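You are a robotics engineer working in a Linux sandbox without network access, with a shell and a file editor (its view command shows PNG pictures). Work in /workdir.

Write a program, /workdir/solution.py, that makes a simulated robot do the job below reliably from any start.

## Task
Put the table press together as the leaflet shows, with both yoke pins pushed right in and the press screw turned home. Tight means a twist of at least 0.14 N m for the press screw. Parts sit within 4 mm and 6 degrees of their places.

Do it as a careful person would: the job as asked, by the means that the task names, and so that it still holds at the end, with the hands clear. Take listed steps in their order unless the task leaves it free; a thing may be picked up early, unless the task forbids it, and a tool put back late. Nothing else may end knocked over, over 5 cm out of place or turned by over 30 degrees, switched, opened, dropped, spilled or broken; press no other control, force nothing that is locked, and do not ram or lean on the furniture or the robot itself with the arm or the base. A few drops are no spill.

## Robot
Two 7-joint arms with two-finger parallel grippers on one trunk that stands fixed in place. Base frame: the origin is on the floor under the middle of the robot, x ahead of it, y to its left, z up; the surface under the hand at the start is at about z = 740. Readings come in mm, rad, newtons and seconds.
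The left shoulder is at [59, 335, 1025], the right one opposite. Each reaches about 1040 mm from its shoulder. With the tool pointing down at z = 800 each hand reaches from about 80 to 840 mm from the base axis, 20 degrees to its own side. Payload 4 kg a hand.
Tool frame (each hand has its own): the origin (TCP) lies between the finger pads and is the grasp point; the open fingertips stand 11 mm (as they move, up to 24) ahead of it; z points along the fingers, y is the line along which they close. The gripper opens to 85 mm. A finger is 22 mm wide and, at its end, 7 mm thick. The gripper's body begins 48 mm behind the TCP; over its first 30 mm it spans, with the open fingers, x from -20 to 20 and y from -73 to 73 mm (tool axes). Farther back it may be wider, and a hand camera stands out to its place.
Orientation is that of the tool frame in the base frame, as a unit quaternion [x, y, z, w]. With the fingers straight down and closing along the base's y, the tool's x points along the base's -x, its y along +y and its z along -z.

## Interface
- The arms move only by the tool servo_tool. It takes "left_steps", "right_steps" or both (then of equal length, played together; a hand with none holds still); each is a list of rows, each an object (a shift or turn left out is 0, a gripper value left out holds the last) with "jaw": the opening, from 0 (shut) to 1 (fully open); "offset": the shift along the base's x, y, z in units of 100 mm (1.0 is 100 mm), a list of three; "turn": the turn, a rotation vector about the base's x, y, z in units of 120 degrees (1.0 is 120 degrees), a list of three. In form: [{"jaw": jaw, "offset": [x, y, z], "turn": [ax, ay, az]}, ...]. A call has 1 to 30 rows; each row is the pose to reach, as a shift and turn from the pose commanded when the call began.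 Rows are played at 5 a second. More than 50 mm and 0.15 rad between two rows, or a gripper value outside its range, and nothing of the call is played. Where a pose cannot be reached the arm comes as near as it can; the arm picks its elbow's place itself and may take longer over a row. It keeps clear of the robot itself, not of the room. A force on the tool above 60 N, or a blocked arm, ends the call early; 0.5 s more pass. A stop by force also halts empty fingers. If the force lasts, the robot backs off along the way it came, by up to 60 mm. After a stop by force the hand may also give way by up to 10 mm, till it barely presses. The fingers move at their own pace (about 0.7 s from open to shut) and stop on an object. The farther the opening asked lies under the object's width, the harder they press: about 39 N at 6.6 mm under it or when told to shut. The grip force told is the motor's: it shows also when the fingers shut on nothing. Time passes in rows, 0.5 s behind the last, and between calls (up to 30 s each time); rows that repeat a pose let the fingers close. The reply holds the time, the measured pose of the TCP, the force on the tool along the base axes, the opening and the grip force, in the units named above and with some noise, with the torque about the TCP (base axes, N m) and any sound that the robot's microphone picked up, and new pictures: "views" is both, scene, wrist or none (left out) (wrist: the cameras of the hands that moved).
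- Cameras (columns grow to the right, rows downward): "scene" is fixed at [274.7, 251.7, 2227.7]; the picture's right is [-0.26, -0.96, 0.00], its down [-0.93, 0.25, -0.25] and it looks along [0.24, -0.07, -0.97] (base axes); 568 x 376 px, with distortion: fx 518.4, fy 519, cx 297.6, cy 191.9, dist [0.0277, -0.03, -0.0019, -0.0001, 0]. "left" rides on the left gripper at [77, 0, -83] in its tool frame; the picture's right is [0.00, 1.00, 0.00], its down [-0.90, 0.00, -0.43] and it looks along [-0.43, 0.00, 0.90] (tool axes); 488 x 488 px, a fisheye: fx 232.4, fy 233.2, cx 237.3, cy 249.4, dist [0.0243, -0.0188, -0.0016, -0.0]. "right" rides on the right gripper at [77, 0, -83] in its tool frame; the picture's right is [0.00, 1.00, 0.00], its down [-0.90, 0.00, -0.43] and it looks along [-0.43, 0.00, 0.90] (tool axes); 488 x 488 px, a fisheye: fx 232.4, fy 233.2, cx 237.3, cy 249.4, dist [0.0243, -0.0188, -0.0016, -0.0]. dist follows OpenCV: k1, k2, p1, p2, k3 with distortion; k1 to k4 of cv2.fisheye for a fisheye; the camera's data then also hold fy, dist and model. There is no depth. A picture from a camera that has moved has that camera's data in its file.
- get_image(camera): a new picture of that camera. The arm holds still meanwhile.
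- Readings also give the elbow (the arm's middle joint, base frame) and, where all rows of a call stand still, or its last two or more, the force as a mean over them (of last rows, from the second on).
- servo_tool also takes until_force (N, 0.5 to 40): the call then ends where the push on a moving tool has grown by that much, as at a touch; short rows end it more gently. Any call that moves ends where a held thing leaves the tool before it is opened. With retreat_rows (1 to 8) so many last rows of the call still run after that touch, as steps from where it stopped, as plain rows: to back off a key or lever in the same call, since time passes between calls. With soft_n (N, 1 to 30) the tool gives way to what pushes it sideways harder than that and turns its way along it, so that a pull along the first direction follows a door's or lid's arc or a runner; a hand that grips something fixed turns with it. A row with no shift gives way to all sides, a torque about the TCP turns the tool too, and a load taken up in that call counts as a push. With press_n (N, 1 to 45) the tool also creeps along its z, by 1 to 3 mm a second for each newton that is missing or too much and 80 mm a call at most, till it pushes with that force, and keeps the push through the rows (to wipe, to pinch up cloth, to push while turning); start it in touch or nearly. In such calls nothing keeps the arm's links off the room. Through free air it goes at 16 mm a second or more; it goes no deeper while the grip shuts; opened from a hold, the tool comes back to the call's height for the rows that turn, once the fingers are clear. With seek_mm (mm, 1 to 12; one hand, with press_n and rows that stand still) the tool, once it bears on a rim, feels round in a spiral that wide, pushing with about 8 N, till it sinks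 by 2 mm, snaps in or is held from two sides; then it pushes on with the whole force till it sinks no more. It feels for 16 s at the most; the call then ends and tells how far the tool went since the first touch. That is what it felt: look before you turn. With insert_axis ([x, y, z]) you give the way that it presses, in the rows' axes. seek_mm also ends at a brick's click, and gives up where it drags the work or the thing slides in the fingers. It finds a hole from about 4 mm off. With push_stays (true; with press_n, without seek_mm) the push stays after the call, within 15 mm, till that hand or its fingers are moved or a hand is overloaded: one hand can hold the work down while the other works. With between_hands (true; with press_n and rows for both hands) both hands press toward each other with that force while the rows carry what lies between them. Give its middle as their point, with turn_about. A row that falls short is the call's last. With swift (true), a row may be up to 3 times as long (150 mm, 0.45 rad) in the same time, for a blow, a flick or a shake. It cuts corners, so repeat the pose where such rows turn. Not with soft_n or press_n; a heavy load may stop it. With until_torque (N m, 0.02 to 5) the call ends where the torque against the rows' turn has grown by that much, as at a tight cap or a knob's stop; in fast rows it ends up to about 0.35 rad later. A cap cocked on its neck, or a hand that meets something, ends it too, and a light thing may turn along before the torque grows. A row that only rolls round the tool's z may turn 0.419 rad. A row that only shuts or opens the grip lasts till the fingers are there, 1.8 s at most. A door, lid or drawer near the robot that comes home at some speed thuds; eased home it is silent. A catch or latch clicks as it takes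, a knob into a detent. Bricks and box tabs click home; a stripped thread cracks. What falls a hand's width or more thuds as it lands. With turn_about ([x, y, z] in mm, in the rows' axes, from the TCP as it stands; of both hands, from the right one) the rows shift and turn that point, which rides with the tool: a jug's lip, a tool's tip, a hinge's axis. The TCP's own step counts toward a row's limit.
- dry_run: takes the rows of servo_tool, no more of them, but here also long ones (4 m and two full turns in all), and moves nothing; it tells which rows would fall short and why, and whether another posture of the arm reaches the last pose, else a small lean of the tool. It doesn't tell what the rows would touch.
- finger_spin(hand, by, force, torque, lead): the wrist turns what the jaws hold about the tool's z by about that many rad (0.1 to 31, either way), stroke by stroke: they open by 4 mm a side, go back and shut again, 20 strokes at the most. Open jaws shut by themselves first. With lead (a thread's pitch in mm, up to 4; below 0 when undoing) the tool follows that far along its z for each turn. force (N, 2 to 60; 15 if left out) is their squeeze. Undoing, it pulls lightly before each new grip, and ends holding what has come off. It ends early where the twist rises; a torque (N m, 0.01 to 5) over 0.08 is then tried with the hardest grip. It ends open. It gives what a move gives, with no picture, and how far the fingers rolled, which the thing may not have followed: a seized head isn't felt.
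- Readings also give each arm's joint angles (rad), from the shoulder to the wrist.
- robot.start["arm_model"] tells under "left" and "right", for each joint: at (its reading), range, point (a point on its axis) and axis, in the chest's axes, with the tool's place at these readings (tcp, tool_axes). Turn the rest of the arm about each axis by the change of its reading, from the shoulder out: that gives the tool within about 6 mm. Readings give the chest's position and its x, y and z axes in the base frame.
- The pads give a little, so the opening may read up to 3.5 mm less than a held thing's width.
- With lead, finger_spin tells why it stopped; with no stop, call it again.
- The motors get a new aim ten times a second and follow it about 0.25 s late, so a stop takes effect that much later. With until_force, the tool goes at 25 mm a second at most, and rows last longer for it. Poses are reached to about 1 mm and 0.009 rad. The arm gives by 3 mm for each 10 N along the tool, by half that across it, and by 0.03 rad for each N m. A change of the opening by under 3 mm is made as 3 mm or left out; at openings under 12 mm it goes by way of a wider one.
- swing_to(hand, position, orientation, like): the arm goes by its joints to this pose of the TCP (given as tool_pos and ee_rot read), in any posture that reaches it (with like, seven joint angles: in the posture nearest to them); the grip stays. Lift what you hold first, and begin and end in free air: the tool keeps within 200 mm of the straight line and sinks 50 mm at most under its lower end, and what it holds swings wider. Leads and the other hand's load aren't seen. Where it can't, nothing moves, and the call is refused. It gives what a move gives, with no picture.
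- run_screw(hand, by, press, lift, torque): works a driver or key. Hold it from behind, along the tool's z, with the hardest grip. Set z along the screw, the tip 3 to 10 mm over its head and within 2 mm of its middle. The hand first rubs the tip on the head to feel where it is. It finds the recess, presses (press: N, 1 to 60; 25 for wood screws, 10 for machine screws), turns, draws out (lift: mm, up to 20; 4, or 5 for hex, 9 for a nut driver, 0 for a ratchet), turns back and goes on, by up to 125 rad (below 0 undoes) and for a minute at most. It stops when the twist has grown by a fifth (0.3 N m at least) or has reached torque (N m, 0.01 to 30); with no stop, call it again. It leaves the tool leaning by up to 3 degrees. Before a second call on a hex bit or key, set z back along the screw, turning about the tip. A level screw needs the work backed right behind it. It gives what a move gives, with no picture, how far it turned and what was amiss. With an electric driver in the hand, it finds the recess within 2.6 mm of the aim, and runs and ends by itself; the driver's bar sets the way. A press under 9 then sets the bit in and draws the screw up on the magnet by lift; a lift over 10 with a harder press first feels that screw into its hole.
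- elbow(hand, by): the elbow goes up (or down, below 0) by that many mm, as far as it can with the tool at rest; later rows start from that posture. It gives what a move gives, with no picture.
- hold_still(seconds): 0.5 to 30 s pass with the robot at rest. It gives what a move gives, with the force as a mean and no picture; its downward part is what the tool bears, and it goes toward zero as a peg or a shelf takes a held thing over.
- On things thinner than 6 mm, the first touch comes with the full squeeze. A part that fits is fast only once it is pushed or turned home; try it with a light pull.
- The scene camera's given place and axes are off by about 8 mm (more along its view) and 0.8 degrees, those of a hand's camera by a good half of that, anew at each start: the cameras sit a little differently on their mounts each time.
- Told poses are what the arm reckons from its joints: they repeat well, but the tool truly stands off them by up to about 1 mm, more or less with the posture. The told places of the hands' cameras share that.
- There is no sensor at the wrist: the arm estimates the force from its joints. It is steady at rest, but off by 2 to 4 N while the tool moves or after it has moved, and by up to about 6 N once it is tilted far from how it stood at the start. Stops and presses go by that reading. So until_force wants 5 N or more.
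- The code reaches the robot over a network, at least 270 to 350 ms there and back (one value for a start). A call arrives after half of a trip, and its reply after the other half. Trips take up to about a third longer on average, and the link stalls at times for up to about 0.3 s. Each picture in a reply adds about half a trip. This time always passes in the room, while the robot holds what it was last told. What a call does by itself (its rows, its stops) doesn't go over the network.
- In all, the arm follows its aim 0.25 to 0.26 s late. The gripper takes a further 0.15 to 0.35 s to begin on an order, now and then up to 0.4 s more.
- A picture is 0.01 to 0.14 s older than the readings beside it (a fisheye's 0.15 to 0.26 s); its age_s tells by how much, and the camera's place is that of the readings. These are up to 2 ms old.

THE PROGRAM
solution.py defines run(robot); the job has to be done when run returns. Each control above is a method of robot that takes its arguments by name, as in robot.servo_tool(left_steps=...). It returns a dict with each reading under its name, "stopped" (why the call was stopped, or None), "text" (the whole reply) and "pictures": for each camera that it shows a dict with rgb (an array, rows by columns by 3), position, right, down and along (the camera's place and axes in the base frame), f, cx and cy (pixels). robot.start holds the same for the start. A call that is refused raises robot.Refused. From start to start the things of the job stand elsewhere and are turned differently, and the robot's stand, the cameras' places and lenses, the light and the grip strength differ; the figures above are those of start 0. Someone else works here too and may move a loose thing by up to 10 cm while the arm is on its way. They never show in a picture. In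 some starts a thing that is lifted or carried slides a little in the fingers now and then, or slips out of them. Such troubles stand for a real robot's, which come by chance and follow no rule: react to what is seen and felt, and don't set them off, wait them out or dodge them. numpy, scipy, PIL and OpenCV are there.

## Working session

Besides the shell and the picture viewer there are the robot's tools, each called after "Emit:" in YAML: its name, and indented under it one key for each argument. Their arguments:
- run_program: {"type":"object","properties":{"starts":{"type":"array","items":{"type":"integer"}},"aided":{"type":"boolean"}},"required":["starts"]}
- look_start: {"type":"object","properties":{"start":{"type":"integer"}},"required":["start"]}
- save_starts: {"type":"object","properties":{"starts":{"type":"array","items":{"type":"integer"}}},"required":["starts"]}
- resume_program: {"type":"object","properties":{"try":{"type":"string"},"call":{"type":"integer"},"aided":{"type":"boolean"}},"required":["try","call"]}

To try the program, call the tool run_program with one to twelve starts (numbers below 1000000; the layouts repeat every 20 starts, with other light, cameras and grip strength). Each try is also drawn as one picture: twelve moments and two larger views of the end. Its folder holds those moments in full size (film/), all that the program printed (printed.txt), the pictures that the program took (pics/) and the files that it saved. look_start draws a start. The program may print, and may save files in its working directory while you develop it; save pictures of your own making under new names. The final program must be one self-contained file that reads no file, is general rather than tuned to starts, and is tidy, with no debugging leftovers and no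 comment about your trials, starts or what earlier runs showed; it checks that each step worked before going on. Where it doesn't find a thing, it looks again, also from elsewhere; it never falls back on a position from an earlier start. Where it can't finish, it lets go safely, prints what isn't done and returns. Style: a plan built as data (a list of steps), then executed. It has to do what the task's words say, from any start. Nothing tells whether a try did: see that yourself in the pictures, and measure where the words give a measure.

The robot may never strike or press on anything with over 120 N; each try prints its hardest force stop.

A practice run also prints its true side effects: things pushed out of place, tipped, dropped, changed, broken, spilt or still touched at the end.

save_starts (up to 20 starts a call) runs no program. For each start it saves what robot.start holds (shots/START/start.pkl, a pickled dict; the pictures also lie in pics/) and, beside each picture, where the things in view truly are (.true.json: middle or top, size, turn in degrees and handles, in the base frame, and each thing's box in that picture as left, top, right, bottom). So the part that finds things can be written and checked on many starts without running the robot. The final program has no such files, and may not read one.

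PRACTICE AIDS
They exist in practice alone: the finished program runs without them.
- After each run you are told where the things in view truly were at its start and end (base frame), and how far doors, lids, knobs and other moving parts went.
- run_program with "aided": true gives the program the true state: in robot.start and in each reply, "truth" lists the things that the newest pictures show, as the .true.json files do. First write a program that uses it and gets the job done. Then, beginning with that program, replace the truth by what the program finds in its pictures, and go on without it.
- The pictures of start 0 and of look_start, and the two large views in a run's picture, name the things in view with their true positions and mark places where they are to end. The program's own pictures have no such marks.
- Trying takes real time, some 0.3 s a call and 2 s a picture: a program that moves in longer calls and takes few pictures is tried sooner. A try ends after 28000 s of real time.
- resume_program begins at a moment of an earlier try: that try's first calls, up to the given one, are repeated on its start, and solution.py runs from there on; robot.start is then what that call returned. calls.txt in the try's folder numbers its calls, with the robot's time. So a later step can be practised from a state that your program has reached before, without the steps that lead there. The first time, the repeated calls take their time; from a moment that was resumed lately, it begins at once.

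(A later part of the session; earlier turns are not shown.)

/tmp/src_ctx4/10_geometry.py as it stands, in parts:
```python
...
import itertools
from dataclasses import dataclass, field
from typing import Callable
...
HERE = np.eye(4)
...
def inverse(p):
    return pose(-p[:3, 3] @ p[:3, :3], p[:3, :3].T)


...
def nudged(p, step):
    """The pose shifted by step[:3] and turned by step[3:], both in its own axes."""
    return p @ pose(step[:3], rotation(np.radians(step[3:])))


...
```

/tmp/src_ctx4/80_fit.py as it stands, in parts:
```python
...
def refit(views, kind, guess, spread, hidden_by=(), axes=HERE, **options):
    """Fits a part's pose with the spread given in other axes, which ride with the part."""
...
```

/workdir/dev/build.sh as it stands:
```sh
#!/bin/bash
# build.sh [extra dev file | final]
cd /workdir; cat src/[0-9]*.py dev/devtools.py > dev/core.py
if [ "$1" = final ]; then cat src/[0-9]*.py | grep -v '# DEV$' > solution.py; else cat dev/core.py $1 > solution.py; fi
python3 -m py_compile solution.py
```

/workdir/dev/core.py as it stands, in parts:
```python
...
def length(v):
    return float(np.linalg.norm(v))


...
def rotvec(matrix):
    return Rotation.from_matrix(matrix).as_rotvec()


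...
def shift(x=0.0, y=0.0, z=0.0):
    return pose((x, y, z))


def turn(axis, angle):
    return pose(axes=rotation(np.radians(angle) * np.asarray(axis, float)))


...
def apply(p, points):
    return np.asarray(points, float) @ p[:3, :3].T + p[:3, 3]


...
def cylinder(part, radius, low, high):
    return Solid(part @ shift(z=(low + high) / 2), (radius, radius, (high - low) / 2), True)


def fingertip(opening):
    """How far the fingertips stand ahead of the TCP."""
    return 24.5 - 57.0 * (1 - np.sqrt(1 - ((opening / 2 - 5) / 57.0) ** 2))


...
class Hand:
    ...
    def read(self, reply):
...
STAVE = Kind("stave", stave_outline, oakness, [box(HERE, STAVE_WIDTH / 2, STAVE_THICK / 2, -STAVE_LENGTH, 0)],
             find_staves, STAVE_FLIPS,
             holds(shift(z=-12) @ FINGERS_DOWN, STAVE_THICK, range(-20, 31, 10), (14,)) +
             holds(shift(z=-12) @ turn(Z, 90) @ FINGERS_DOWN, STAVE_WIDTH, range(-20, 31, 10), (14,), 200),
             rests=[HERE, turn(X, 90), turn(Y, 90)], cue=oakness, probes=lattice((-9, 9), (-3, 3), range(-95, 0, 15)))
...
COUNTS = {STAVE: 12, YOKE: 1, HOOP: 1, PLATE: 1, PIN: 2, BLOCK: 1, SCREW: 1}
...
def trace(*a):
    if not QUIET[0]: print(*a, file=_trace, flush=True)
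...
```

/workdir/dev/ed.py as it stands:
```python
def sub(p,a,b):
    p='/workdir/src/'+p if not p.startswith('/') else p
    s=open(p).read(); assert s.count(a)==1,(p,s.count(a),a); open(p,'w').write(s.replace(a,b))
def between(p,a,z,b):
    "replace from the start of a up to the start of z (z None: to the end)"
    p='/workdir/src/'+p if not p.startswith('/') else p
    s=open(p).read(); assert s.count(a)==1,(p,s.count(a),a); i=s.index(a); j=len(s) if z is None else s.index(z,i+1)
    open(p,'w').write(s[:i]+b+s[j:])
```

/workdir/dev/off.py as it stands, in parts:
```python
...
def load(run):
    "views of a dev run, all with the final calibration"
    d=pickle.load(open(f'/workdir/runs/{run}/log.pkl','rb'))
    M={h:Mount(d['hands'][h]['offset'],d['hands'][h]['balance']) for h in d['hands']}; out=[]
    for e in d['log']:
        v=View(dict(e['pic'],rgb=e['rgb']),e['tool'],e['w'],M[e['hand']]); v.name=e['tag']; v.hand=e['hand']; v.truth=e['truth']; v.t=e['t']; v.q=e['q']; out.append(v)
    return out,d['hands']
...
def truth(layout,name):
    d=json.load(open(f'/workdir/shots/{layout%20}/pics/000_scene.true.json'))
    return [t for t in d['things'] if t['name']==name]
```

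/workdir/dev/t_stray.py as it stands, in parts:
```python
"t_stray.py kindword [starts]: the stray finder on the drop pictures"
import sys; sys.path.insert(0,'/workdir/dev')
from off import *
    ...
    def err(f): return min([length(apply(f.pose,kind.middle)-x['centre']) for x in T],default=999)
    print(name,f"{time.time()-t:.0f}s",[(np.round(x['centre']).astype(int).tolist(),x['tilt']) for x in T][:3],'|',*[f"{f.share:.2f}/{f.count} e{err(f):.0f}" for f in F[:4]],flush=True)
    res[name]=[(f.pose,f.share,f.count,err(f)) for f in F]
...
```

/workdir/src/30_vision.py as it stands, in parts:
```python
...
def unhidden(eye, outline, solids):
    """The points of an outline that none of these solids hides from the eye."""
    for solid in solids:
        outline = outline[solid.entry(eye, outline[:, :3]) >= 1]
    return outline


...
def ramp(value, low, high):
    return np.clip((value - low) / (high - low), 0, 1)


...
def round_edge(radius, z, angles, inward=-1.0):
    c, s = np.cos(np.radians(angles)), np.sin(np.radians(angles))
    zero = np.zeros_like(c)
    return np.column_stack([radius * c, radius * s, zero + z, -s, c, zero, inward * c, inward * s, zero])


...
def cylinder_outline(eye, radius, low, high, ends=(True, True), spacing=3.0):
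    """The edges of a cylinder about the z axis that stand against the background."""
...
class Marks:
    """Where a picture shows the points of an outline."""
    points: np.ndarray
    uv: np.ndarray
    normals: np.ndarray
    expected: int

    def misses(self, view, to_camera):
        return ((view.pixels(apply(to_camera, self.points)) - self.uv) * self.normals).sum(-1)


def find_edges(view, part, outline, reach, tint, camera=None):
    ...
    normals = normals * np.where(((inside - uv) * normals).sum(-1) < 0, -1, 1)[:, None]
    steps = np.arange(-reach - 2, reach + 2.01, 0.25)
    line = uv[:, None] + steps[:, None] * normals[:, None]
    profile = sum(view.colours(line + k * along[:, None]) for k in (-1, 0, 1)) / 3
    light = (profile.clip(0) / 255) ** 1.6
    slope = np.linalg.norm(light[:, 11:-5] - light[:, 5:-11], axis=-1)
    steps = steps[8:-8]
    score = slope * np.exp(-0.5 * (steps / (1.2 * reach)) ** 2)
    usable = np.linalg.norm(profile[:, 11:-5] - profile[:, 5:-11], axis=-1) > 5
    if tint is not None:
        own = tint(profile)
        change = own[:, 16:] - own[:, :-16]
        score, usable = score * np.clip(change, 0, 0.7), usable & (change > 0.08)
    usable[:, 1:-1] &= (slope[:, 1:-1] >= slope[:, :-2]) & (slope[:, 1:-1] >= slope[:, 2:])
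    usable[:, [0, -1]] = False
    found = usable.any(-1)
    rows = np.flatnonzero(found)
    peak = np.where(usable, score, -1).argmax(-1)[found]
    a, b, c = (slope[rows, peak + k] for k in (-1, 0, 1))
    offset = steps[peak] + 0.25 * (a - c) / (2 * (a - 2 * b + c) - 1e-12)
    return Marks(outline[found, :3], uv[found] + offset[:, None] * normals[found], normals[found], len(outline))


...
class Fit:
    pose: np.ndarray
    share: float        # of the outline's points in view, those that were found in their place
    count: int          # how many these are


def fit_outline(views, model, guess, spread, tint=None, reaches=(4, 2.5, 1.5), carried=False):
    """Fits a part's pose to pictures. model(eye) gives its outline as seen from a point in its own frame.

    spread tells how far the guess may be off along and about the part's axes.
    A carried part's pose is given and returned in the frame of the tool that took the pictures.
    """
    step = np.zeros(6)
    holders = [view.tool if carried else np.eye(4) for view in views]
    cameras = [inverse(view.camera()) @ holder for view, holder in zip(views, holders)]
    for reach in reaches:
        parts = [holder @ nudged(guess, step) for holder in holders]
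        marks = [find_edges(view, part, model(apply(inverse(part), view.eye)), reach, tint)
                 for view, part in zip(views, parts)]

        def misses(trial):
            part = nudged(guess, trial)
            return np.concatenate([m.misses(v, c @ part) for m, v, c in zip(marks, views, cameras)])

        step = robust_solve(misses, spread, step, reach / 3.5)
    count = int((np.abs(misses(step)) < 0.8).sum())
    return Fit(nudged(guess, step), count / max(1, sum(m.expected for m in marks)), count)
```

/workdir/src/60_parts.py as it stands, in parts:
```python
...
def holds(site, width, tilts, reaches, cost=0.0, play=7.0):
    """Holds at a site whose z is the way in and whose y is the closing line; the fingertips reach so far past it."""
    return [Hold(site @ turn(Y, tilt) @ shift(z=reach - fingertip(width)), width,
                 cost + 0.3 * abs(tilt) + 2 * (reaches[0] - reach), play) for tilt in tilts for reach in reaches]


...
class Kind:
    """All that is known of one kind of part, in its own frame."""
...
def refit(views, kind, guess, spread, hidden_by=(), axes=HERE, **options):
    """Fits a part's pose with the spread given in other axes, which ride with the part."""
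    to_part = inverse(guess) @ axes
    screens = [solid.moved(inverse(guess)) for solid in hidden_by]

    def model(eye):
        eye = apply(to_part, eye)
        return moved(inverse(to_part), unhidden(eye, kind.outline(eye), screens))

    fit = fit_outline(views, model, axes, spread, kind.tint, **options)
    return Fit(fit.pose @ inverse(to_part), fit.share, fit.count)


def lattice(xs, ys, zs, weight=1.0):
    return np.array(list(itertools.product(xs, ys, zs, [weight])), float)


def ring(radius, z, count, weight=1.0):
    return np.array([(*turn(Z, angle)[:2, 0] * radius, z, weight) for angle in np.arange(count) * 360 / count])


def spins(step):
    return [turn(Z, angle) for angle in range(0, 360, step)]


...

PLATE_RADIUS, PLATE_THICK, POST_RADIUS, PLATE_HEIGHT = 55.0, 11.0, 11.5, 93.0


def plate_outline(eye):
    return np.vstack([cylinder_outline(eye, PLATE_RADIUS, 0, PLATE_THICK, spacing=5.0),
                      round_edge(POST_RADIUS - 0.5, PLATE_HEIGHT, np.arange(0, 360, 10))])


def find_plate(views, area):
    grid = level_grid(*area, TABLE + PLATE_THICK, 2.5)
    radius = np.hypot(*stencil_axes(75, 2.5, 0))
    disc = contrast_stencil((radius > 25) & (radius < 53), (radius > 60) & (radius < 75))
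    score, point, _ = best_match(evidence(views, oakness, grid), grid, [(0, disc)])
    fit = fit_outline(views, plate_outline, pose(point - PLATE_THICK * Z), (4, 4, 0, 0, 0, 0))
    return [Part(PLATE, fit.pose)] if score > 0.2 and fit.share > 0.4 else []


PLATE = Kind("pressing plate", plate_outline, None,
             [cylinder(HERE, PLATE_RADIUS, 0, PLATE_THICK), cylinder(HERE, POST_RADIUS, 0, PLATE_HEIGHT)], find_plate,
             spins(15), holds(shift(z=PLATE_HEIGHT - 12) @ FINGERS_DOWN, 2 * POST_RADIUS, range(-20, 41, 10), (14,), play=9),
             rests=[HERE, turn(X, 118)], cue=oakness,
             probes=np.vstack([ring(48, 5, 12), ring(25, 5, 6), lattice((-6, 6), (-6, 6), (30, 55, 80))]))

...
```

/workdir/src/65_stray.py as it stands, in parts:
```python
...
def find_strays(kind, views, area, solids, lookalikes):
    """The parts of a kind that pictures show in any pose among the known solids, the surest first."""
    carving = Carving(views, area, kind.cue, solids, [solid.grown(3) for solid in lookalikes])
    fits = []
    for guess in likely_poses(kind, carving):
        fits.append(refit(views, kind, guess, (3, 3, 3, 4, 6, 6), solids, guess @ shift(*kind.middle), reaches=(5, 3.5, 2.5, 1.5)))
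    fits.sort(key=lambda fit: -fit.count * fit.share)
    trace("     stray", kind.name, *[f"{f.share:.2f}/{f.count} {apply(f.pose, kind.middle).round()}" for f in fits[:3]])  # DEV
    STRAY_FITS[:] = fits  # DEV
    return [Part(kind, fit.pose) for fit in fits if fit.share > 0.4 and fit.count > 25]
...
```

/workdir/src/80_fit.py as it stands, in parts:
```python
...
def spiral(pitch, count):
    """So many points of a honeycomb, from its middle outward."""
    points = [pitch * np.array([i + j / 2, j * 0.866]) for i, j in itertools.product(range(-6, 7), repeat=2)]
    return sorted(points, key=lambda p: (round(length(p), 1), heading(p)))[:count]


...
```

View /workdir/v/a.png

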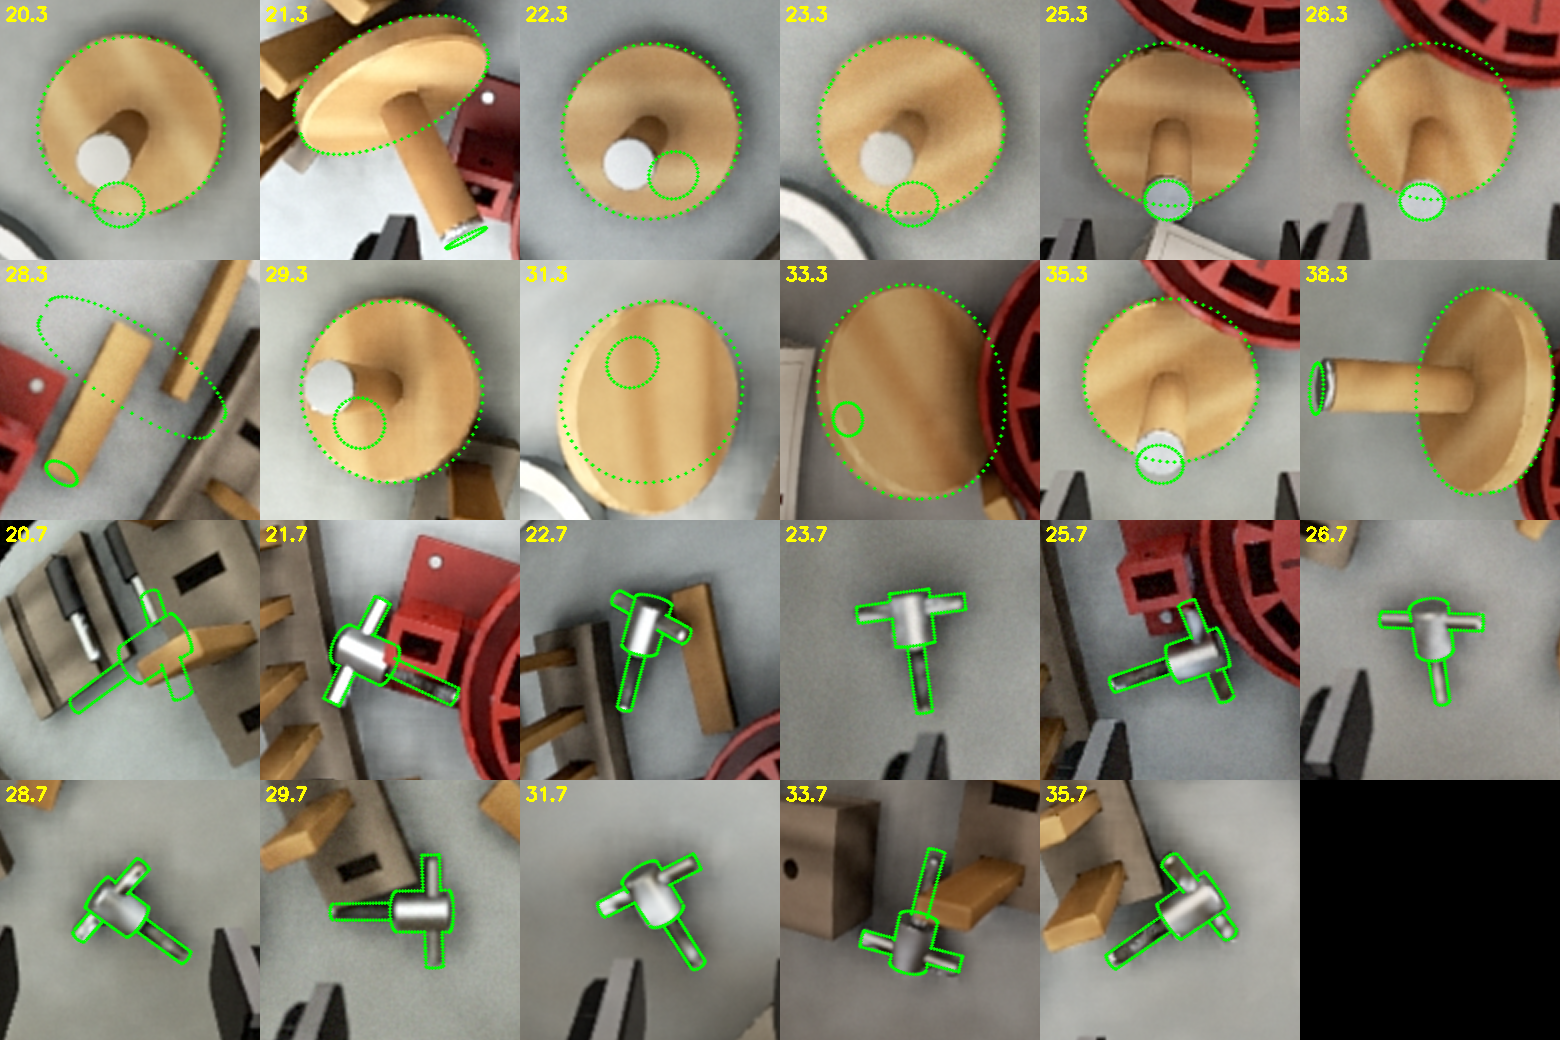

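```bash
cd /workdir && python3 - <<'E'
import sys; sys.path.insert(0,'/workdir/dev')
from ed import *
f='30_vision.py'
sub(f,'''    normals: np.ndarray
    expected: int
''','''    normals: np.ndarray
    crispness: np.ndarray
    expected: int
''')
sub(f,'''    usable = np.linalg.norm(profile[:, 11:-5] - profile[:, 5:-11], axis=-1) > 5
''','''    contrast = np.linalg.norm(profile[:, 11:-5] - profile[:, 5:-11], axis=-1)
    usable = contrast > 5
''')
sub(f,'''    return Marks(outline[found, :3], uv[found] + offset[:, None] * normals[found], normals[found], len(outline))''',
'''    return Marks(outline[found, :3], uv[found] + offset[:, None] * normals[found], normals[found],
                 ramp(contrast[rows, peak], 6, 22), len(outline))''')
sub(f,'''    count: int          # how many these are
''','''    count: int          # how many these are
    crisp: float        # the same share, with faint edges counting less

    @property
    def weight(self):
        return self.count * self.crisp ** 2
''')
sub(f,'''    count = int((np.abs(misses(step)) < 0.8).sum())
    return Fit(nudged(guess, step), count / max(1, sum(m.expected for m in marks)), count)''',
'''    hits, expected = np.abs(misses(step)) < 0.8, max(1, sum(m.expected for m in marks))
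    crispness = np.concatenate([m.crispness for m in marks])
    return Fit(nudged(guess, step), hits.sum() / expected, int(hits.sum()), hits @ crispness / expected)''')
f='60_parts.py'
sub(f,'''    return Fit(fit.pose @ inverse(to_part), fit.share, fit.count)''','''    return replace(fit, pose=fit.pose @ inverse(to_part))''')
sub('10_geometry.py','import dataclass, field','import dataclass, field, replace')
between(f,'def plate_outline','def find_plate','''def plate_outline(eye):
    disc, post = PLATE_SOLIDS
    rim = cylinder_outline(eye, PLATE_RADIUS, 0, PLATE_THICK, spacing=5.0)
    cap = round_edge(POST_RADIUS - 0.5, PLATE_HEIGHT, np.arange(0, 360, 10))
    sides = cylinder_outline(eye, POST_RADIUS, 45, PLATE_HEIGHT, (False, False), 5.0)
    return np.vstack([unhidden(eye, rim, [post]), unhidden(eye, np.vstack([cap, sides]), [disc])])


''')
sub(f,'''PLATE_RADIUS, PLATE_THICK, POST_RADIUS, PLATE_HEIGHT = 55.0, 11.0, 11.5, 93.0
''','''PLATE_RADIUS, PLATE_THICK, POST_RADIUS, PLATE_HEIGHT = 55.0, 11.0, 11.5, 93.0
PLATE_SOLIDS = [cylinder(HERE, PLATE_RADIUS, 0, PLATE_THICK), cylinder(HERE, POST_RADIUS, 0, PLATE_HEIGHT)]
''')
sub(f,'''PLATE = Kind("pressing plate", plate_outline, None,
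             [cylinder(HERE, PLATE_RADIUS, 0, PLATE_THICK), cylinder(HERE, POST_RADIUS, 0, PLATE_HEIGHT)], find_plate,
             spins(15), holds(''','''PLATE = Kind("pressing plate", plate_outline, None, PLATE_SOLIDS, find_plate, spins(15),
             holds(''')
sub(f,'''probes=np.vstack([ring(48, 5, 12), ring(25, 5, 6), lattice((-6, 6), (-6, 6), (30, 55, 80))]))''',
'''probes=np.vstack([ring(52, 5, 16), ring(60, 5, 16, -1), lattice((-6, 6), (-6, 6), (55, 78)),
                               lattice((0,), (0,), (93,), -2)]))''')
f='65_stray.py'
sub(f,'-fit.count * fit.share','-fit.weight')
sub(f,'''{f.share:.2f}/{f.count} {apply''','''{f.crisp:.2f}/{f.count} {apply''')
sub('/workdir/dev/t_stray.py','f"{f.share:.2f}/{f.count} e','f"{f.crisp:.2f}/{f.count} e')
sub('/workdir/dev/t_stray.py','''[(np.round(x['centre']).astype(int).tolist(),x['tilt']) for x in T][:3]''','''[x['tilt'] for x in T][:3]''')
sub('/workdir/dev/t_stray.py','F[:4]','F[:3]')
E
dev/build.sh; export OMP_NUM_THREADS=1 OPENBLAS_NUM_THREADS=1; (timeout 550 python3 dev/t_stray.py stave > /tmp/o1 2>&1 &) ; for k in plate pin screw hoop; do timeout 550 python3 dev/t_stray.py $k > /tmp/o_$k 2>&1; done; paste /tmp/o_plate /tmp/o_screw;  paste /tmp/o_pin /tmp/o_hoop; cat /tmp/o1
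```

```text
20.3 5s [0] | 0.74/359 e1 0.66/323 e1 0.44/236 e7	20.7 4s [] | 0.33/137 e999 0.33/135 e999 0.33/126 e999
21.3 5s [56] | 0.64/264 e1 0.61/246 e1 0.58/234 e1	21.7 4s [] | 0.50/208 e999 0.50/166 e999 0.38/260 e999
22.3 5s [0] | 0.72/351 e1 0.71/343 e1 0.48/255 e5	22.7 4s [] | 0.58/273 e999 0.41/189 e999 0.36/199 e999
23.3 5s [0] | 0.76/369 e1 0.74/359 e0 0.73/356 e0	23.7 4s [] | 0.48/370 e999 0.47/367 e999 0.47/365 e999
25.3 5s [0] | 0.50/258 e2 0.46/248 e6 0.44/249 e10	25.7 4s [] | 0.47/360 e999 0.45/359 e999 0.46/346 e999
26.3 5s [0] | 0.65/318 e1 0.64/313 e1 0.41/230 e6	26.7 4s [] | 0.51/386 e999 0.51/386 e999 0.51/386 e999
28.3 5s [119] | 0.30/173 e306 0.25/176 e304 0.24/166 e308	28.7 4s [] | 0.58/418 e999 0.56/408 e999 0.56/403 e999
29.3 5s [16] | 0.75/315 e2 0.47/224 e6 0.43/211 e8	29.7 4s [] | 0.40/277 e999 0.39/277 e999 0.39/268 e999
31.3 5s [119] | 0.50/160 e3 0.49/144 e2 0.22/96 e56	31.7 4s [] | 0.50/386 e999 0.48/367 e999 0.42/338 e999
33.3 5s [118] | 0.72/250 e2 0.71/252 e2 0.70/253 e2	33.7 4s [] | 0.43/266 e999 0.43/238 e999 0.42/238 e999
35.3 5s [0] | 0.47/232 e4 0.44/229 e6 0.44/228 e4	35.7 4s [] | 0.60/434 e999 0.58/410 e999 0.57/380 e999
38.3 5s [41] | 0.60/218 e1 0.57/238 e3 0.37/179 e8	
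20.1 5s [90, 90] | 0.59/236 e3 0.33/118 e3 0.29/138 e33	20.5 5s [0] | 0.64/437 e2 0.62/419 e2 0.61/418 e2
21.1 5s [90, 90] | 0.91/336 e1 0.65/249 e30 0.14/58 e166	21.5 5s [0] | 0.65/455 e1 0.65/453 e1 0.65/452 e1
21.4 5s [90, 90] | 0.91/339 e1 0.89/328 e2 0.82/283 e2	22.5 4s [0] | 0.63/421 e1 0.61/425 e1 0.61/419 e1
22.1 5s [90, 90] | 0.14/57 e218 0.13/57 e220 0.13/58 e222	23.5 5s [50] | 0.31/225 e9 0.30/237 e9 0.14/172 e42
22.4 4s [90, 90] | 0.73/264 e1 0.68/219 e28 0.49/192 e32	25.5 5s [7] | 0.53/345 e1 0.53/337 e1 0.52/291 e1
23.1 5s [90, 90] | 0.62/227 e3 0.58/212 e2 0.48/206 e31	26.5 4s [48] | 0.29/207 e9 0.30/177 e195 0.25/185 e171
25.1 5s [90, 90] | 0.83/311 e3 0.79/300 e2 0.71/260 e1	28.5 5s [0] | 0.68/470 e1 0.68/467 e1 0.67/466 e2
25.4 5s [90, 137] | 0.84/326 e3 0.83/319 e3 0.75/295 e2	29.5 4s [0] | 0.69/470 e1 0.68/461 e1 0.68/457 e1
26.1 4s [90, 90] | 0.78/274 e1 0.72/275 e2 0.70/274 e3	31.5 5s [0] | 0.65/447 e2 0.65/443 e2 0.65/445 e2
26.4 5s [90, 90] | 0.76/296 e1 0.71/288 e2 0.69/278 e2	35.5 4s [41] | 0.70/442 e2 0.20/163 e27 0.19/175 e41
28.1 5s [90, 90] | 0.12/60 e335 0.12/58 e332 0.11/68 e333	38.5 5s [134] | 0.49/167 e203 0.25/160 e215 0.23/164 e200
28.4 4s [90, 90] | 0.72/220 e3 0.73/210 e4 0.72/199 e3	
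29.1 5s [90, 90] | 0.07/29 e406 0.07/25 e531 0.07/24 e539	
29.4 5s [90, 90] | 0.68/212 e3 0.35/114 e349 0.31/111 e9	
31.1 4s [90, 90] | 0.30/75 e309 0.19/77 e268 0.18/65 e298	
31.4 4s [90, 90] | 0.69/227 e3 0.67/207 e3 0.64/195 e4	
33.1 5s [90, 86] | 0.74/263 e2 0.07/20 e315 0.07/21 e313	
33.4 4s [90, 90] | 0.66/272 e1 0.62/226 e3 0.55/266 e3	
35.1 4s [90, 90] | 0.79/290 e2 0.79/288 e2 0.72/250 e2	
35.4 4s [132, 90] | 0.70/253 e2 0.65/238 e4 0.57/243 e30	
20.0 6s [] | 0.57/23 e999 0.55/23 e999 0.35/13 e999
20.2 5s [94, 90] | 0.58/103 e2 0.57/107 e2 0.59/96 e2
20.6 4s [94, 83, 90] | 0.61/145 e1 0.61/145 e1 0.61/144 e1
21.0 5s [32] | 0.70/156 e2 0.72/141 e2 0.71/143 e2
21.2 5s [32, 90] | 0.70/137 e0 0.64/145 e1 0.66/137 e0
22.0 5s [90] | 0.90/210 e2 0.90/209 e2 0.86/189 e2
22.2 5s [90, 90] | 0.93/205 e1 0.92/205 e1 0.93/196 e1
22.6 5s [90, 90, 90] | 0.84/168 e2 0.72/133 e2 0.73/132 e1
23.0 5s [0, 0] | 0.34/23 e183 0.33/23 e178 0.39/16 e174
23.2 6s [0, 0] | 0.55/17 e342 0.43/14 e334 0.26/17 e324
23.6 5s [6, 0, 90] | 0.35/92 e4 0.32/74 e5 0.30/77 e4
25.0 5s [90] | 0.71/135 e1 0.54/118 e4 0.52/122 e13
25.2 5s [90, 90] | 0.53/115 e2 0.48/106 e3 0.46/113 e12
26.0 5s [90] | 0.68/103 e1 0.43/68 e12 0.43/62 e12
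26.2 5s [90] | 0.66/103 e1 0.65/104 e1 0.58/105 e1
28.0 5s [] | 0.53/49 e999 0.45/41 e999 0.41/39 e999
28.2 5s [90] | 0.80/157 e1 0.79/154 e1 0.78/153 e1
28.6 4s [90, 90, 95] | 0.82/112 e2 0.79/101 e2 0.38/57 e12
29.0 5s [90] | 0.72/160 e4 0.69/154 e2 0.66/134 e4
29.2 5s [90] | 0.28/22 e463 0.26/23 e465 0.26/22 e461
29.6 4s [0, 90] | 0.25/54 e115 0.21/47 e115 0.18/45 e123
31.0 5s [90] | 0.86/171 e1 0.75/153 e3 0.74/140 e2
31.2 5s [90, 96] | 0.60/139 e2 0.60/132 e1 0.56/129 e1
31.6 4s [90, 96, 90] | 0.94/200 e1 0.38/54 e26 0.32/62 e9
33.0 5s [0] | 0.73/152 e1 0.73/153 e0 0.72/153 e1
33.2 5s [90, 0] | 0.42/54 e13 0.35/45 e11 0.32/44 e12
33.6 5s [90, 17, 90] | 0.28/49 e63 0.27/50 e63 0.25/42 e62
35.0 5s [0] | 0.89/206 e1 0.88/203 e1 0.88/203 e1
35.2 4s [0, 0, 112] | 0.83/148 e2 0.84/145 e2 0.83/148 e2
38.0 5s [0] | 0.82/187 e0 0.81/185 e0 0.80/184 e0
38.2 5s [0, 0] | 0.97/227 e1 0.97/227 e1 0.97/226 e1
```

```bash
cd /workdir && python3 - <<'E'
import sys; sys.path.insert(0,'/workdir/dev')
from ed import *
between('80_fit.py','def look_at_load','def look_at_base','''def load_in_picture(view, kind, held, width):
    """How a part sits in the fingers, which it may have slid or swivelled in."""
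    pads = shift(z=fingertip(width) - 12)
    fits = []
    for slide, swivel in itertools.product(spiral(5.0, 19), (0, -6, 6)):
        axes = shift(slide[0], 0, slide[1]) @ pads @ turn(Y, swivel)
        fit = refit([view], kind, axes @ inverse(pads) @ held, (1.5, 0.3, 1.5, 0.3, 2, 0.4), axes=axes, carried=True,
                    reaches=(6, 4, 2.5, 1.5))
        fits.append((fit.weight * 0.97 ** (length(slide) + abs(swivel)), fit))
        if fit.crisp > 0.7 and len(fits) == 1:
            break
    return max(fits, key=lambda pair: pair[0])[1]


''')
E
dev/build.sh; cat > dev/t_held.py <<'E'
import sys; sys.path.insert(0,'/workdir/dev')
from off import *
import re,collections
K={k.name:k for k in COUNTS}; R=collections.defaultdict(list); ims=[]
for d in sorted(glob.glob(f'/workdir/runs/{sys.argv[1]}_*')):
    r=d.split('/')[-1]; vs,H=load(r); L=open(d+'/trace.txt').read().split('\n')
    for i,v in enumerate(vs):
        if 'held' not in v.truth: continue
        kind=K[v.name[5:]]; g,old=v.truth['held']
        if len(sys.argv)>2 and sys.argv[2] not in kind.name: continue
        j=[n for n,l in enumerate(L) if l.startswith(f'  held #{i} ')][0]; oldshare=float(L[j].split()[2]); pk=[]
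        for l in L[j+1:]:
            if l.startswith('  peck'): pk.append(l)
            elif not l.startswith('  base'): break
        t=time.time(); f=load_in_picture(v,kind,g,v.opening); t=time.time()-t
        used=old if oldshare>0.45 else g
        tip=np.array([0,0,-100.]) if kind is STAVE else np.zeros(3)
        dn=apply(inverse(used)@f.pose,tip); dd=inverse(g)@f.pose
        m=re.findall(r'\[([^\]]*)\]',pk[-1]) if pk else []
        err=np.array(m[-1].split(),float) if len(m)>=3 else np.full(3,np.nan)
        R[kind.name].append((r[-2:],i,f.crisp,f.count,dd[:3,3],np.degrees(rotvec(dd[:3,:3])),dn-tip,err,len(pk),t))
for k,rows in R.items():
    c=np.array([x[2] for x in rows]); print(k,len(rows),'crisp pct',np.percentile(c,[0,10,50,90]).round(2),'count',np.percentile([x[3] for x in rows],[0,50]),'t',max(x[-1] for x in rows))
    if k=='stave':
        a=np.array([(x[6][0],x[7][0],x[6][2]) for x in rows if np.isfinite(x[7][0]) and x[8]<12]); print(' old err sd',a[:,1].std(),'new err sd',(a[:,0]+a[:,1]).std(),'mean',(a[:,0]+a[:,1]).mean(),'dz',a[:,2].mean(),a[:,2].std())
    for x in rows:
        if x[2]<0.45 or length(x[4])>3 or length(x[5])>2.5 or x[8]>4: print('  ',x[0],x[1],f'{x[2]:.2f}/{x[3]}',x[4].round(1),x[5].round(1),'tip',x[6].round(1),'end',x[7],'pecks',x[8])
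E
export OMP_NUM_THREADS=1; python3 dev/t_held.py 020
```

```text
stave 137 crisp pct [0.12 0.53 0.68 0.86] count [11. 27.] t 0.881237268447876
 old err sd 0.7373773396471978 new err sd 1.616026931888497 mean -0.4183606888481412 dz 0.19829713921195605 2.9523948912472795
   44 18 0.74/32 [-1.7 -0.2 -4.1] [ 0.  -1.2  0.1] tip [ 0.4  0.  -4.1] end [0.51 0.19 0.  ] pecks 1
   44 24 0.72/25 [ 0.3 -0.1  0.1] [-0.   0.6  0. ] tip [-2.1 -0.1 -1.3] end [1.49 0.66 1.53] pecks 6
   44 30 0.59/23 [-1.2 -0.2  5.4] [-0.2  0.3  0.1] tip [-1.7 -0.5  5.4] end [-0.69 -0.39  0.1 ] pecks 1
   44 33 0.59/29 [-1.9  0.1 -4. ] [ 0.1 -1.5 -0. ] tip [ 1.1  0.1 -3.9] end [nan nan nan] pecks 19
   44 34 0.67/28 [-1.2 -0.2 -3.9] [ 0.  -0.6  0.1] tip [ 1.5  0.1 -1.4] end [-1.59 -0.63  2.41] pecks 6
   44 37 0.67/30 [-1.6 -0.1 -4.1] [ 0.1 -1.2  0. ] tip [ 0.   0.1 -4.1] end [ 0.16  0.09 -0.1 ] pecks 1
   44 40 0.70/30 [-1.5 -0.2 -4.2] [-0.2 -1.5  0.1] tip [ 0.9 -0.2 -4.2] end [ 0.03 -0.28  0.2 ] pecks 1
   44 46 0.55/19 [ 4.1  0.1 -0.6] [ 0.   3.7 -0. ] tip [-2.2  0.1 -0.4] end [1.09 0.92 3.49] pecks 19
   44 47 0.52/18 [-0.1 -0.1 -0.2] [-0.1  1.   0. ] tip [-1.8 -0.2 -0.2] end [-0.39  0.64  3.  ] pecks 6
   44 50 0.65/31 [-2.8 -0.3  2.6] [-0.1 -1.4  0.1] tip [-1.4 -0.2  2.7] end [-0.38 -0.36 -0.06] pecks 1
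   44 53 0.56/27 [-3.7 -0.2  0.3] [ 0.  -2.   0.1] tip [-0.4 -0.1  0.3] end [-0.23 -1.15  0.1 ] pecks 1
   46 18 0.70/31 [-1.8  0.1 -3.8] [ 0.1 -1.3 -0. ] tip [ 0.5 -0.  -4.6] end [ 0.28 -0.12  1.01] pecks 1
   46 33 0.68/23 [ 3.7 -0.2 -3.4] [-0.2  1.7  0.1] tip [ 0.7 -0.6 -3.4] end [0.39 0.43 0.2 ] pecks 1
   46 36 0.55/27 [-6.6  0.   4.6] [-0.2 -3.   0. ] tip [-1.4 -0.3  4.8] end [-1.17 -0.72  0.1 ] pecks 1
   46 39 0.56/27 [-7.1 -0.1  6.7] [-0.  -3.8  0. ] tip [ 0.1 -0.5  6.1] end [-1.51 -0.61  0.79] pecks 3
   46 42 0.61/31 [-6.6  0.   4.7] [-0. -3. -0.] tip [-1.4  0.   4.8] end [ 0.02 -0.16  0.1 ] pecks 1
   46 45 0.53/26 [-3.1 -0.3  2.3] [-0.1 -1.3  0.1] tip [-1.4 -0.2  2.7] end [ 0.67  0.91 -0.34] pecks 2
   46 51 0.63/25 [ 2.6 -0.  -4. ] [0.  1.2 0. ] tip [ 0.9  0.3 -3.1] end [-0.57  0.52 -0.73] pecks 1
   47 30 0.60/31 [-3.7 -0.  -6.1] [-0.1 -3.   0. ] tip [ 1.6 -0.2 -5.9] end [ 0.65 -0.06 -0.1 ] pecks 1
   47 33 0.51/22 [-1.7 -0.   4.3] [-0.  -0.4  0. ] tip [-1.  -0.1  4.3] end [-0.57  0.39 -0.2 ] pecks 1
   47 36 0.61/31 [-6.8 -0.3  6.6] [ 0.1 -2.9  0.1] tip [-2.  -0.3  6.6] end [-0.3   0.38  0.09] pecks 1
   47 44 0.68/23 [ 3.5 -0.  -3.3] [0.  1.3 0. ] tip [ 1.   0.2 -3.1] end [-0.87  0.04 -0.22] pecks 1
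   47 53 0.40/18 [-7.5 -0.2  4.8] [-0.1  1.4  0.1] tip [-9.9 -0.3  4.8] end [-0.07  0.84  0.1 ] pecks 1
   48 18 0.52/21 [ 0.1 -0.3 -8.4] [-0.2 -1.3  0.1] tip [ 2.3 -0.5 -8.4] end [-0.42  2.79 21.3 ] pecks 19
   48 19 0.12/11 [-7.6  0.1 -3.3] [-0.  -5.9 -0. ] tip [ 2.6  0.1 -2.7] end [-4.13 -1.3  -0.8 ] pecks 16
   48 22 0.55/27 [-1.9 -0.2  5. ] [-0.1  0.7  0.1] tip [-4.8  0.1  3.7] end [ 2.83 -0.54  1.68] pecks 8
   48 28 0.71/26 [ 2.4 -0.2 -4.5] [0.  1.3 0.1] tip [-0.5  0.3 -4.5] end [ 0.67 -0.47  0.11] pecks 2
   48 34 0.48/27 [-2.7 -0.4 -4.6] [-0.1 -2.   0.1] tip [ 0.9 -0.6 -4.6] end [0.88 0.14 0.3 ] pecks 2
   48 37 0.53/28 [-7.5  0.2  4.3] [ 0.1 -2.4 -0.1] tip [-3.2  0.3  4.4] end [ 0.46 -1.88  3.  ] pecks 8
   48 40 0.72/32 [-2.1  0.   4.2] [-0.   0.4 -0. ] tip [-1.7 -0.   4.7] end [-0.05 -0.15 -0.4 ] pecks 1
   48 43 0.41/19 [-0.2 -0.3 -0.6] [-0.3  3.3  0.1] tip [-5.9 -0.8 -0.5] end [-0.19  0.01 -4.4 ] pecks 1
   48 46 0.76/34 [-1.5  0.1 -3.3] [-0.1 -0.3 -0. ] tip [-1.1 -0.1 -3.3] end [1.63 0.2  2.9 ] pecks 8
   48 49 0.65/24 [ 5.8  0.1 -7.9] [ 0.1  3.1 -0.1] tip [ 0.4  0.3 -7.8] end [0.79 0.44 2.7 ] pecks 6
   48 52 0.60/28 [-3.4  0.3  1.2] [ 0.1 -1.1 -0.1] tip [-0.7  0.1  1.7] end [-0.22 -0.12 -0.54] pecks 1
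   49 21 0.74/25 [ 0.1 -0.1 -0.2] [-0.1  2.1  0. ] tip [-4.1 -0.1 -0.9] end [nan nan nan] pecks 19
   49 22 0.78/25 [ 1.1 -0.1  1.3] [-0.1 -0.4  0. ] tip [ 0.2 -0.3  0.3] end [nan nan nan] pecks 37
   50 39 0.46/21 [-2.8 -0.1  4.5] [-0.2 -0.2  0. ] tip [-2.5 -0.5  4.5] end [-1.65  0.12  2.3 ] pecks 1
   50 45 0.56/26 [-3.7 -0.3  2. ] [-0.1 -1.4  0.1] tip [-1.2 -0.5  2.1] end [-0.08  0.71  0.1 ] pecks 1
   50 48 0.55/29 [-2.5  0.   2.3] [-0.  -1.4 -0. ] tip [-0.2  0.   2. ] end [-0.59  0.2   0.39] pecks 1
   50 51 0.54/25 [-4.2  0.3  0.8] [ 0.1 -1.9 -0.1] tip [0.9 0.2 1.8] end [-2.08  0.12  1.59] pecks 6
   51 18 0.60/29 [-1.8  0.3 -4. ] [ 0.1 -1.9 -0.1] tip [ 1.4  0.1 -4. ] end [0.07 0.16 0.  ] pecks 1
   51 21 0.63/30 [-1.9  0.3 -3.8] [ 0.1 -2.1 -0.1] tip [ 2.6  0.1 -4. ] end [-0.55 -0.52 -0.04] pecks 3
   51 24 0.71/25 [2.1 0.1 3.9] [ 0.1  2.2 -0. ] tip [-1.7  0.3  4. ] end [-0.77  0.46 -0.2 ] pecks 1
   51 27 0.63/29 [-1.5  0.1 -4.1] [ 0.1 -1.6 -0. ] tip [ 1.2  0.  -4.1] end [0.03 0.07 0.1 ] pecks 1
   51 30 0.64/26 [-1.3 -0.2 -1.6] [-0.1 -0.9  0.1] tip [ 1.3 -0.1 -0.3] end [-2.1   0.44 -1.32] pecks 6
   51 33 0.62/28 [-3.3 -0.3  3.1] [ 0.1 -2.   0.1] tip [-0.3 -0.2  3. ] end [-0.63  1.24  0.17] pecks 2
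   51 36 0.37/25 [-3.2 -0.  -5.7] [-0.  -2.8  0. ] tip [ 1.8 -0.  -5.6] end [0.87 0.52 0.09] pecks 2
   51 39 0.39/28 [-1.6 -0.1 -3.8] [-0.1 -1.4  0.1] tip [ 0.6 -0.1 -3.8] end [ 0.31 -0.34 -0.1 ] pecks 1
   51 42 0.77/28 [ 4.9  0.2 -2.3] [ 0.2  1.5 -0.1] tip [ 2.3  0.6 -2.3] end [-1.86 -0.09 -0.2 ] pecks 2
   51 52 0.71/26 [ 3.5  0.2 -3.7] [ 0.2  2.2 -0. ] tip [-1.6  0.1 -2.8] end [ 1.9  -0.58  3.13] pecks 13
   51 53 0.65/24 [ 3.6  0.2 -3.6] [ 0.2  2.9 -0.1] tip [-2.9  0.2 -2.7] end [ 2.28  0.93 -0.  ] pecks 30
   53 18 0.75/28 [ 3.5  0.1 -3.4] [ 0.1  1.4 -0.1] tip [ 0.4  0.  -3. ] end [-0.19  0.18 -0.62] pecks 1
   53 33 0.70/33 [-6.3 -0.   5.2] [-0.1 -2.6  0. ] tip [-1.8 -0.2  5.3] end [ 0.05  0.47 -0.11] pecks 1
   53 36 0.77/37 [-4.5  0.2  2.7] [ 0.1 -1.2 -0.1] tip [-1.  -0.1  3.2] end [ 0.54 -0.17 -0.43] pecks 1
   55 24 0.67/27 [ 4.1 -0.  -2.6] [-0.1  0.7  0. ] tip [ 1.4 -0.2 -3. ] end [0.03 0.63 0.47] pecks 1
   55 27 0.70/34 [-7.1 -0.3  4.3] [ 0.1 -3.5  0.1] tip [-1.2 -0.3  4. ] end [-0.18  0.12  0.63] pecks 1
   55 33 0.52/25 [-2.3  0.1  2.2] [ 0.1 -1.2 -0. ] tip [-0.6  0.   2.1] end [-0.39 -0.08  0.41] pecks 1
   55 39 0.61/30 [-4.   0.1  3.1] [ 0.1 -2.3 -0. ] tip [-0.2  0.1  3.2] end [-0.64 -0.13  0.15] pecks 1
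   58 18 0.73/33 [-2.   0.1 -4.1] [-0.1 -1.5 -0. ] tip [ 1.6 -0.1 -4.1] end [-0.29 -0.08 -0.  ] pecks 1
   58 24 0.56/26 [-1.8  0.   4.3] [-0.   0.1 -0. ] tip [-1.9 -0.   4.3] end [0.42 0.17 0.  ] pecks 1
   58 33 0.28/25 [-3.6  0.2 -4.6] [ 0.1 -3.5 -0.1] tip [ 2.4  0.4 -4.4] end [ 0.58 -0.07  0.21] pecks 1
   58 36 0.53/21 [ 3.9  0.1 -3.1] [ 0.   1.5 -0. ] tip [ 1.3  0.2 -3.1] end [-0.57 -0.17  0.  ] pecks 1
   58 42 0.57/26 [-6.3  0.   5.9] [-0.  -3.4 -0. ] tip [-0.4  0.   6.1] end [-0.46  0.2  -0.1 ] pecks 1
   58 45 0.63/23 [ 2.4  0.  -4.7] [-0.1  0.5 -0. ] tip [ 0.9 -0.5 -4.7] end [ 0.16 -0.3  -0.11] pecks 1
   58 48 0.72/32 [-5.8  0.   5.6] [-0.2 -1.5  0. ] tip [-2.9 -0.4  5.4] end [-0.32  0.49 -0.12] pecks 1
   58 51 0.73/32 [-2.6 -0.2  3.8] [ 0.1 -1.9  0.1] tip [ 0.1 -0.   3.3] end [-0.15 -0.27  0.62] pecks 1
   60 21 0.61/30 [-6.5 -0.3 -3.9] [-0.3 -4.6  0.1] tip [ 1.6 -0.9 -3.5] end [-0.51  0.42 -0.1 ] pecks 1
   60 33 0.69/31 [-2.5  0.   1.7] [ 0.  -1.2 -0. ] tip [-0.3 -0.1  1.8] end [-0.72  0.28 -0.25] pecks 1
   60 36 0.57/27 [-6.  -0.2  5.1] [ 0.2 -3.   0.1] tip [-0.6  0.   5.3] end [-1.12  0.12 -0.  ] pecks 1
   60 39 0.72/34 [-4.9 -0.1  0.3] [-0.3 -3.2  0. ] tip [ 2.7 -0.2  2. ] end [-2.7  -0.95 -1.78] pecks 10
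   60 42 0.93/32 [-0.1  0.2 -0. ] [ 0.2  0.2 -0.1] tip [-0.1  0.3 -0.1] end [-0.74 -0.45  0.05] pecks 5
   60 45 0.74/25 [ 3.8 -0.  -2.8] [0.  1.3 0. ] tip [ 0.5  0.3 -2.8] end [-0.74 -0.22  0.08] pecks 1
   60 48 0.64/31 [-3.  -0.4  3.3] [-0.1 -3.2  0.1] tip [ 2.5 -0.5  3.5] end [-1.67 -0.69 -0.3 ] pecks 5
   60 51 0.59/28 [-6.3 -0.5  5.2] [-0.1 -1.1  0.2] tip [-4.4 -0.7  5.2] end [-0.2   0.82 -0.2 ] pecks 1
   63 30 0.51/24 [-6.8  0.2  5. ] [ 0.1 -1.1 -0.1] tip [-4.8  0.4  5. ] end [ 0.52 -0.07  0.2 ] pecks 1
   63 33 0.64/32 [-1.6 -0.1 -3.7] [-0.2 -1.7  0. ] tip [ 1.7 -0.2 -3.7] end [-0.53  0.23  0.2 ] pecks 1
   63 42 0.58/32 [-6.4  0.1  5.1] [ 0.1 -1.9 -0. ] tip [-2.5 -0.   5.4] end [-0.02  0.31 -0.19] pecks 1
   63 45 0.74/26 [ 3.1 -0.1 -3.2] [-0.2  1.7  0.1] tip [ 1.1 -0.3 -3.2] end [-0.18  0.46 -0.1 ] pecks 1
   63 48 0.63/32 [-3.7 -0.1  2.9] [-0.1 -1.7  0.1] tip [0.1 0.  3. ] end [ 0.52 -0.14  0.1 ] pecks 3
   63 51 0.60/26 [-2.1  0.2  4. ] [-0.1 -0.7 -0.1] tip [-0.9  0.1  4. ] end [-0.77  0.   -0.21] pecks 1
hoop 7 crisp pct [0.66 0.68 0.72 0.73] count [74. 79.] t 1.3018693923950195
pressing plate 7 crisp pct [0.73 0.74 0.78 0.8 ] count [58. 61.] t 0.022291183471679688
yoke 7 crisp pct [0.67 0.72 0.78 0.91] count [51. 54.] t 1.255894422531128
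pin 13 crisp pct [0.34 0.47 0.71 0.81] count [22. 40.] t 1.0016679763793945
   46 66 0.69/39 [-3.9  0.3  3.1] [-0.2  0.6 -0. ] tip [-2.  -0.1  1.8] end [0.37 0.28 0.7 ] pecks 1
   48 68 0.73/43 [ 0.   0.2 -1.9] [-0.6 -7.3  0. ] tip [ 1.4 -0.1 -3.3] end [-0.43 -0.13  0.89] pecks 1
   48 71 0.49/38 [-2.8  0.6  3.5] [-0.3  1.4 -0.1] tip [-2.3  0.   2.3] end [  0.53   4.36 -24.67] pecks 19
   48 72 0.34/22 [-0.6  0.3  0.2] [-0.2  6.6 -0. ] tip [-0.6  0.3  0.2] end [13.75  4.2  -2.04] pecks 29
   55 82 0.85/50 [-4.  -0.1  4.5] [0.1 0.2 0. ] tip [-2.1 -0.1  1.7] end [-1.78 -0.15  0.49] pecks 2
   58 63 0.47/32 [-6.4  0.2  6.2] [-0.3  1.6 -0. ] tip [-6.4  0.2  6.2] end [ 0.07  0.28 -1.98] pecks 1
   58 66 0.82/51 [-4.1 -0.6  4.4] [ 0.4 -0.2  0.1] tip [-2.  -0.   1.7] end [-2.09 -0.3   1.82] pecks 2
   60 63 0.65/38 [-3.9 -0.2  3.5] [0.2 0.5 0. ] tip [-2.2 -0.   1.7] end [-1.    0.7   1.71] pecks 2
   60 66 0.77/42 [-4.1 -0.2  6.3] [-0.2  0.2  0.1] tip [-3.2 -0.2  3.8] end [0.6  0.01 1.14] pecks 1
   63 67 0.48/31 [-2.7  0.   2.6] [ 0.  -1.4 -0. ] tip [-1.   0.   0.9] end [-0.41 -0.1   0.48] pecks 1
press screw 5 crisp pct [0.56 0.58 0.63 0.69] count [47. 53.] t 1.180708408355713
   46 72 0.63/51 [-1.9  7.  -0.8] [7.6 2.5 0. ] tip [-1.4  4.6 -0.2] end [ 0.16  0.5  -4.03] pecks 1
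   48 78 0.70/58 [0.5 4.7 4.6] [ 8.4 -0.1 -0. ] tip [0.2 5.3 2.4] end [-0.74 -0.25 -3.77] pecks 7
   55 88 0.69/70 [-0.  -1.  -3.5] [ 0.5 -0.7 -0.4] tip [-0.2  1.7 -3.7] end [ 0.45 -0.52 -4.01] pecks 1
   58 79 0.61/53 [ 0.4  4.5 -2.4] [-0.5 -0.2  0. ] tip [ 0.7  6.  -3.6] end [ 0.39 -0.36 -4.41] pecks 1
   60 72 0.56/47 [7.6 0.1 0.4] [ 0.  -6.2  0.1] tip [7.5 0.1 0.8] end [ 0.42  0.64 -3.74] pecks 1
```

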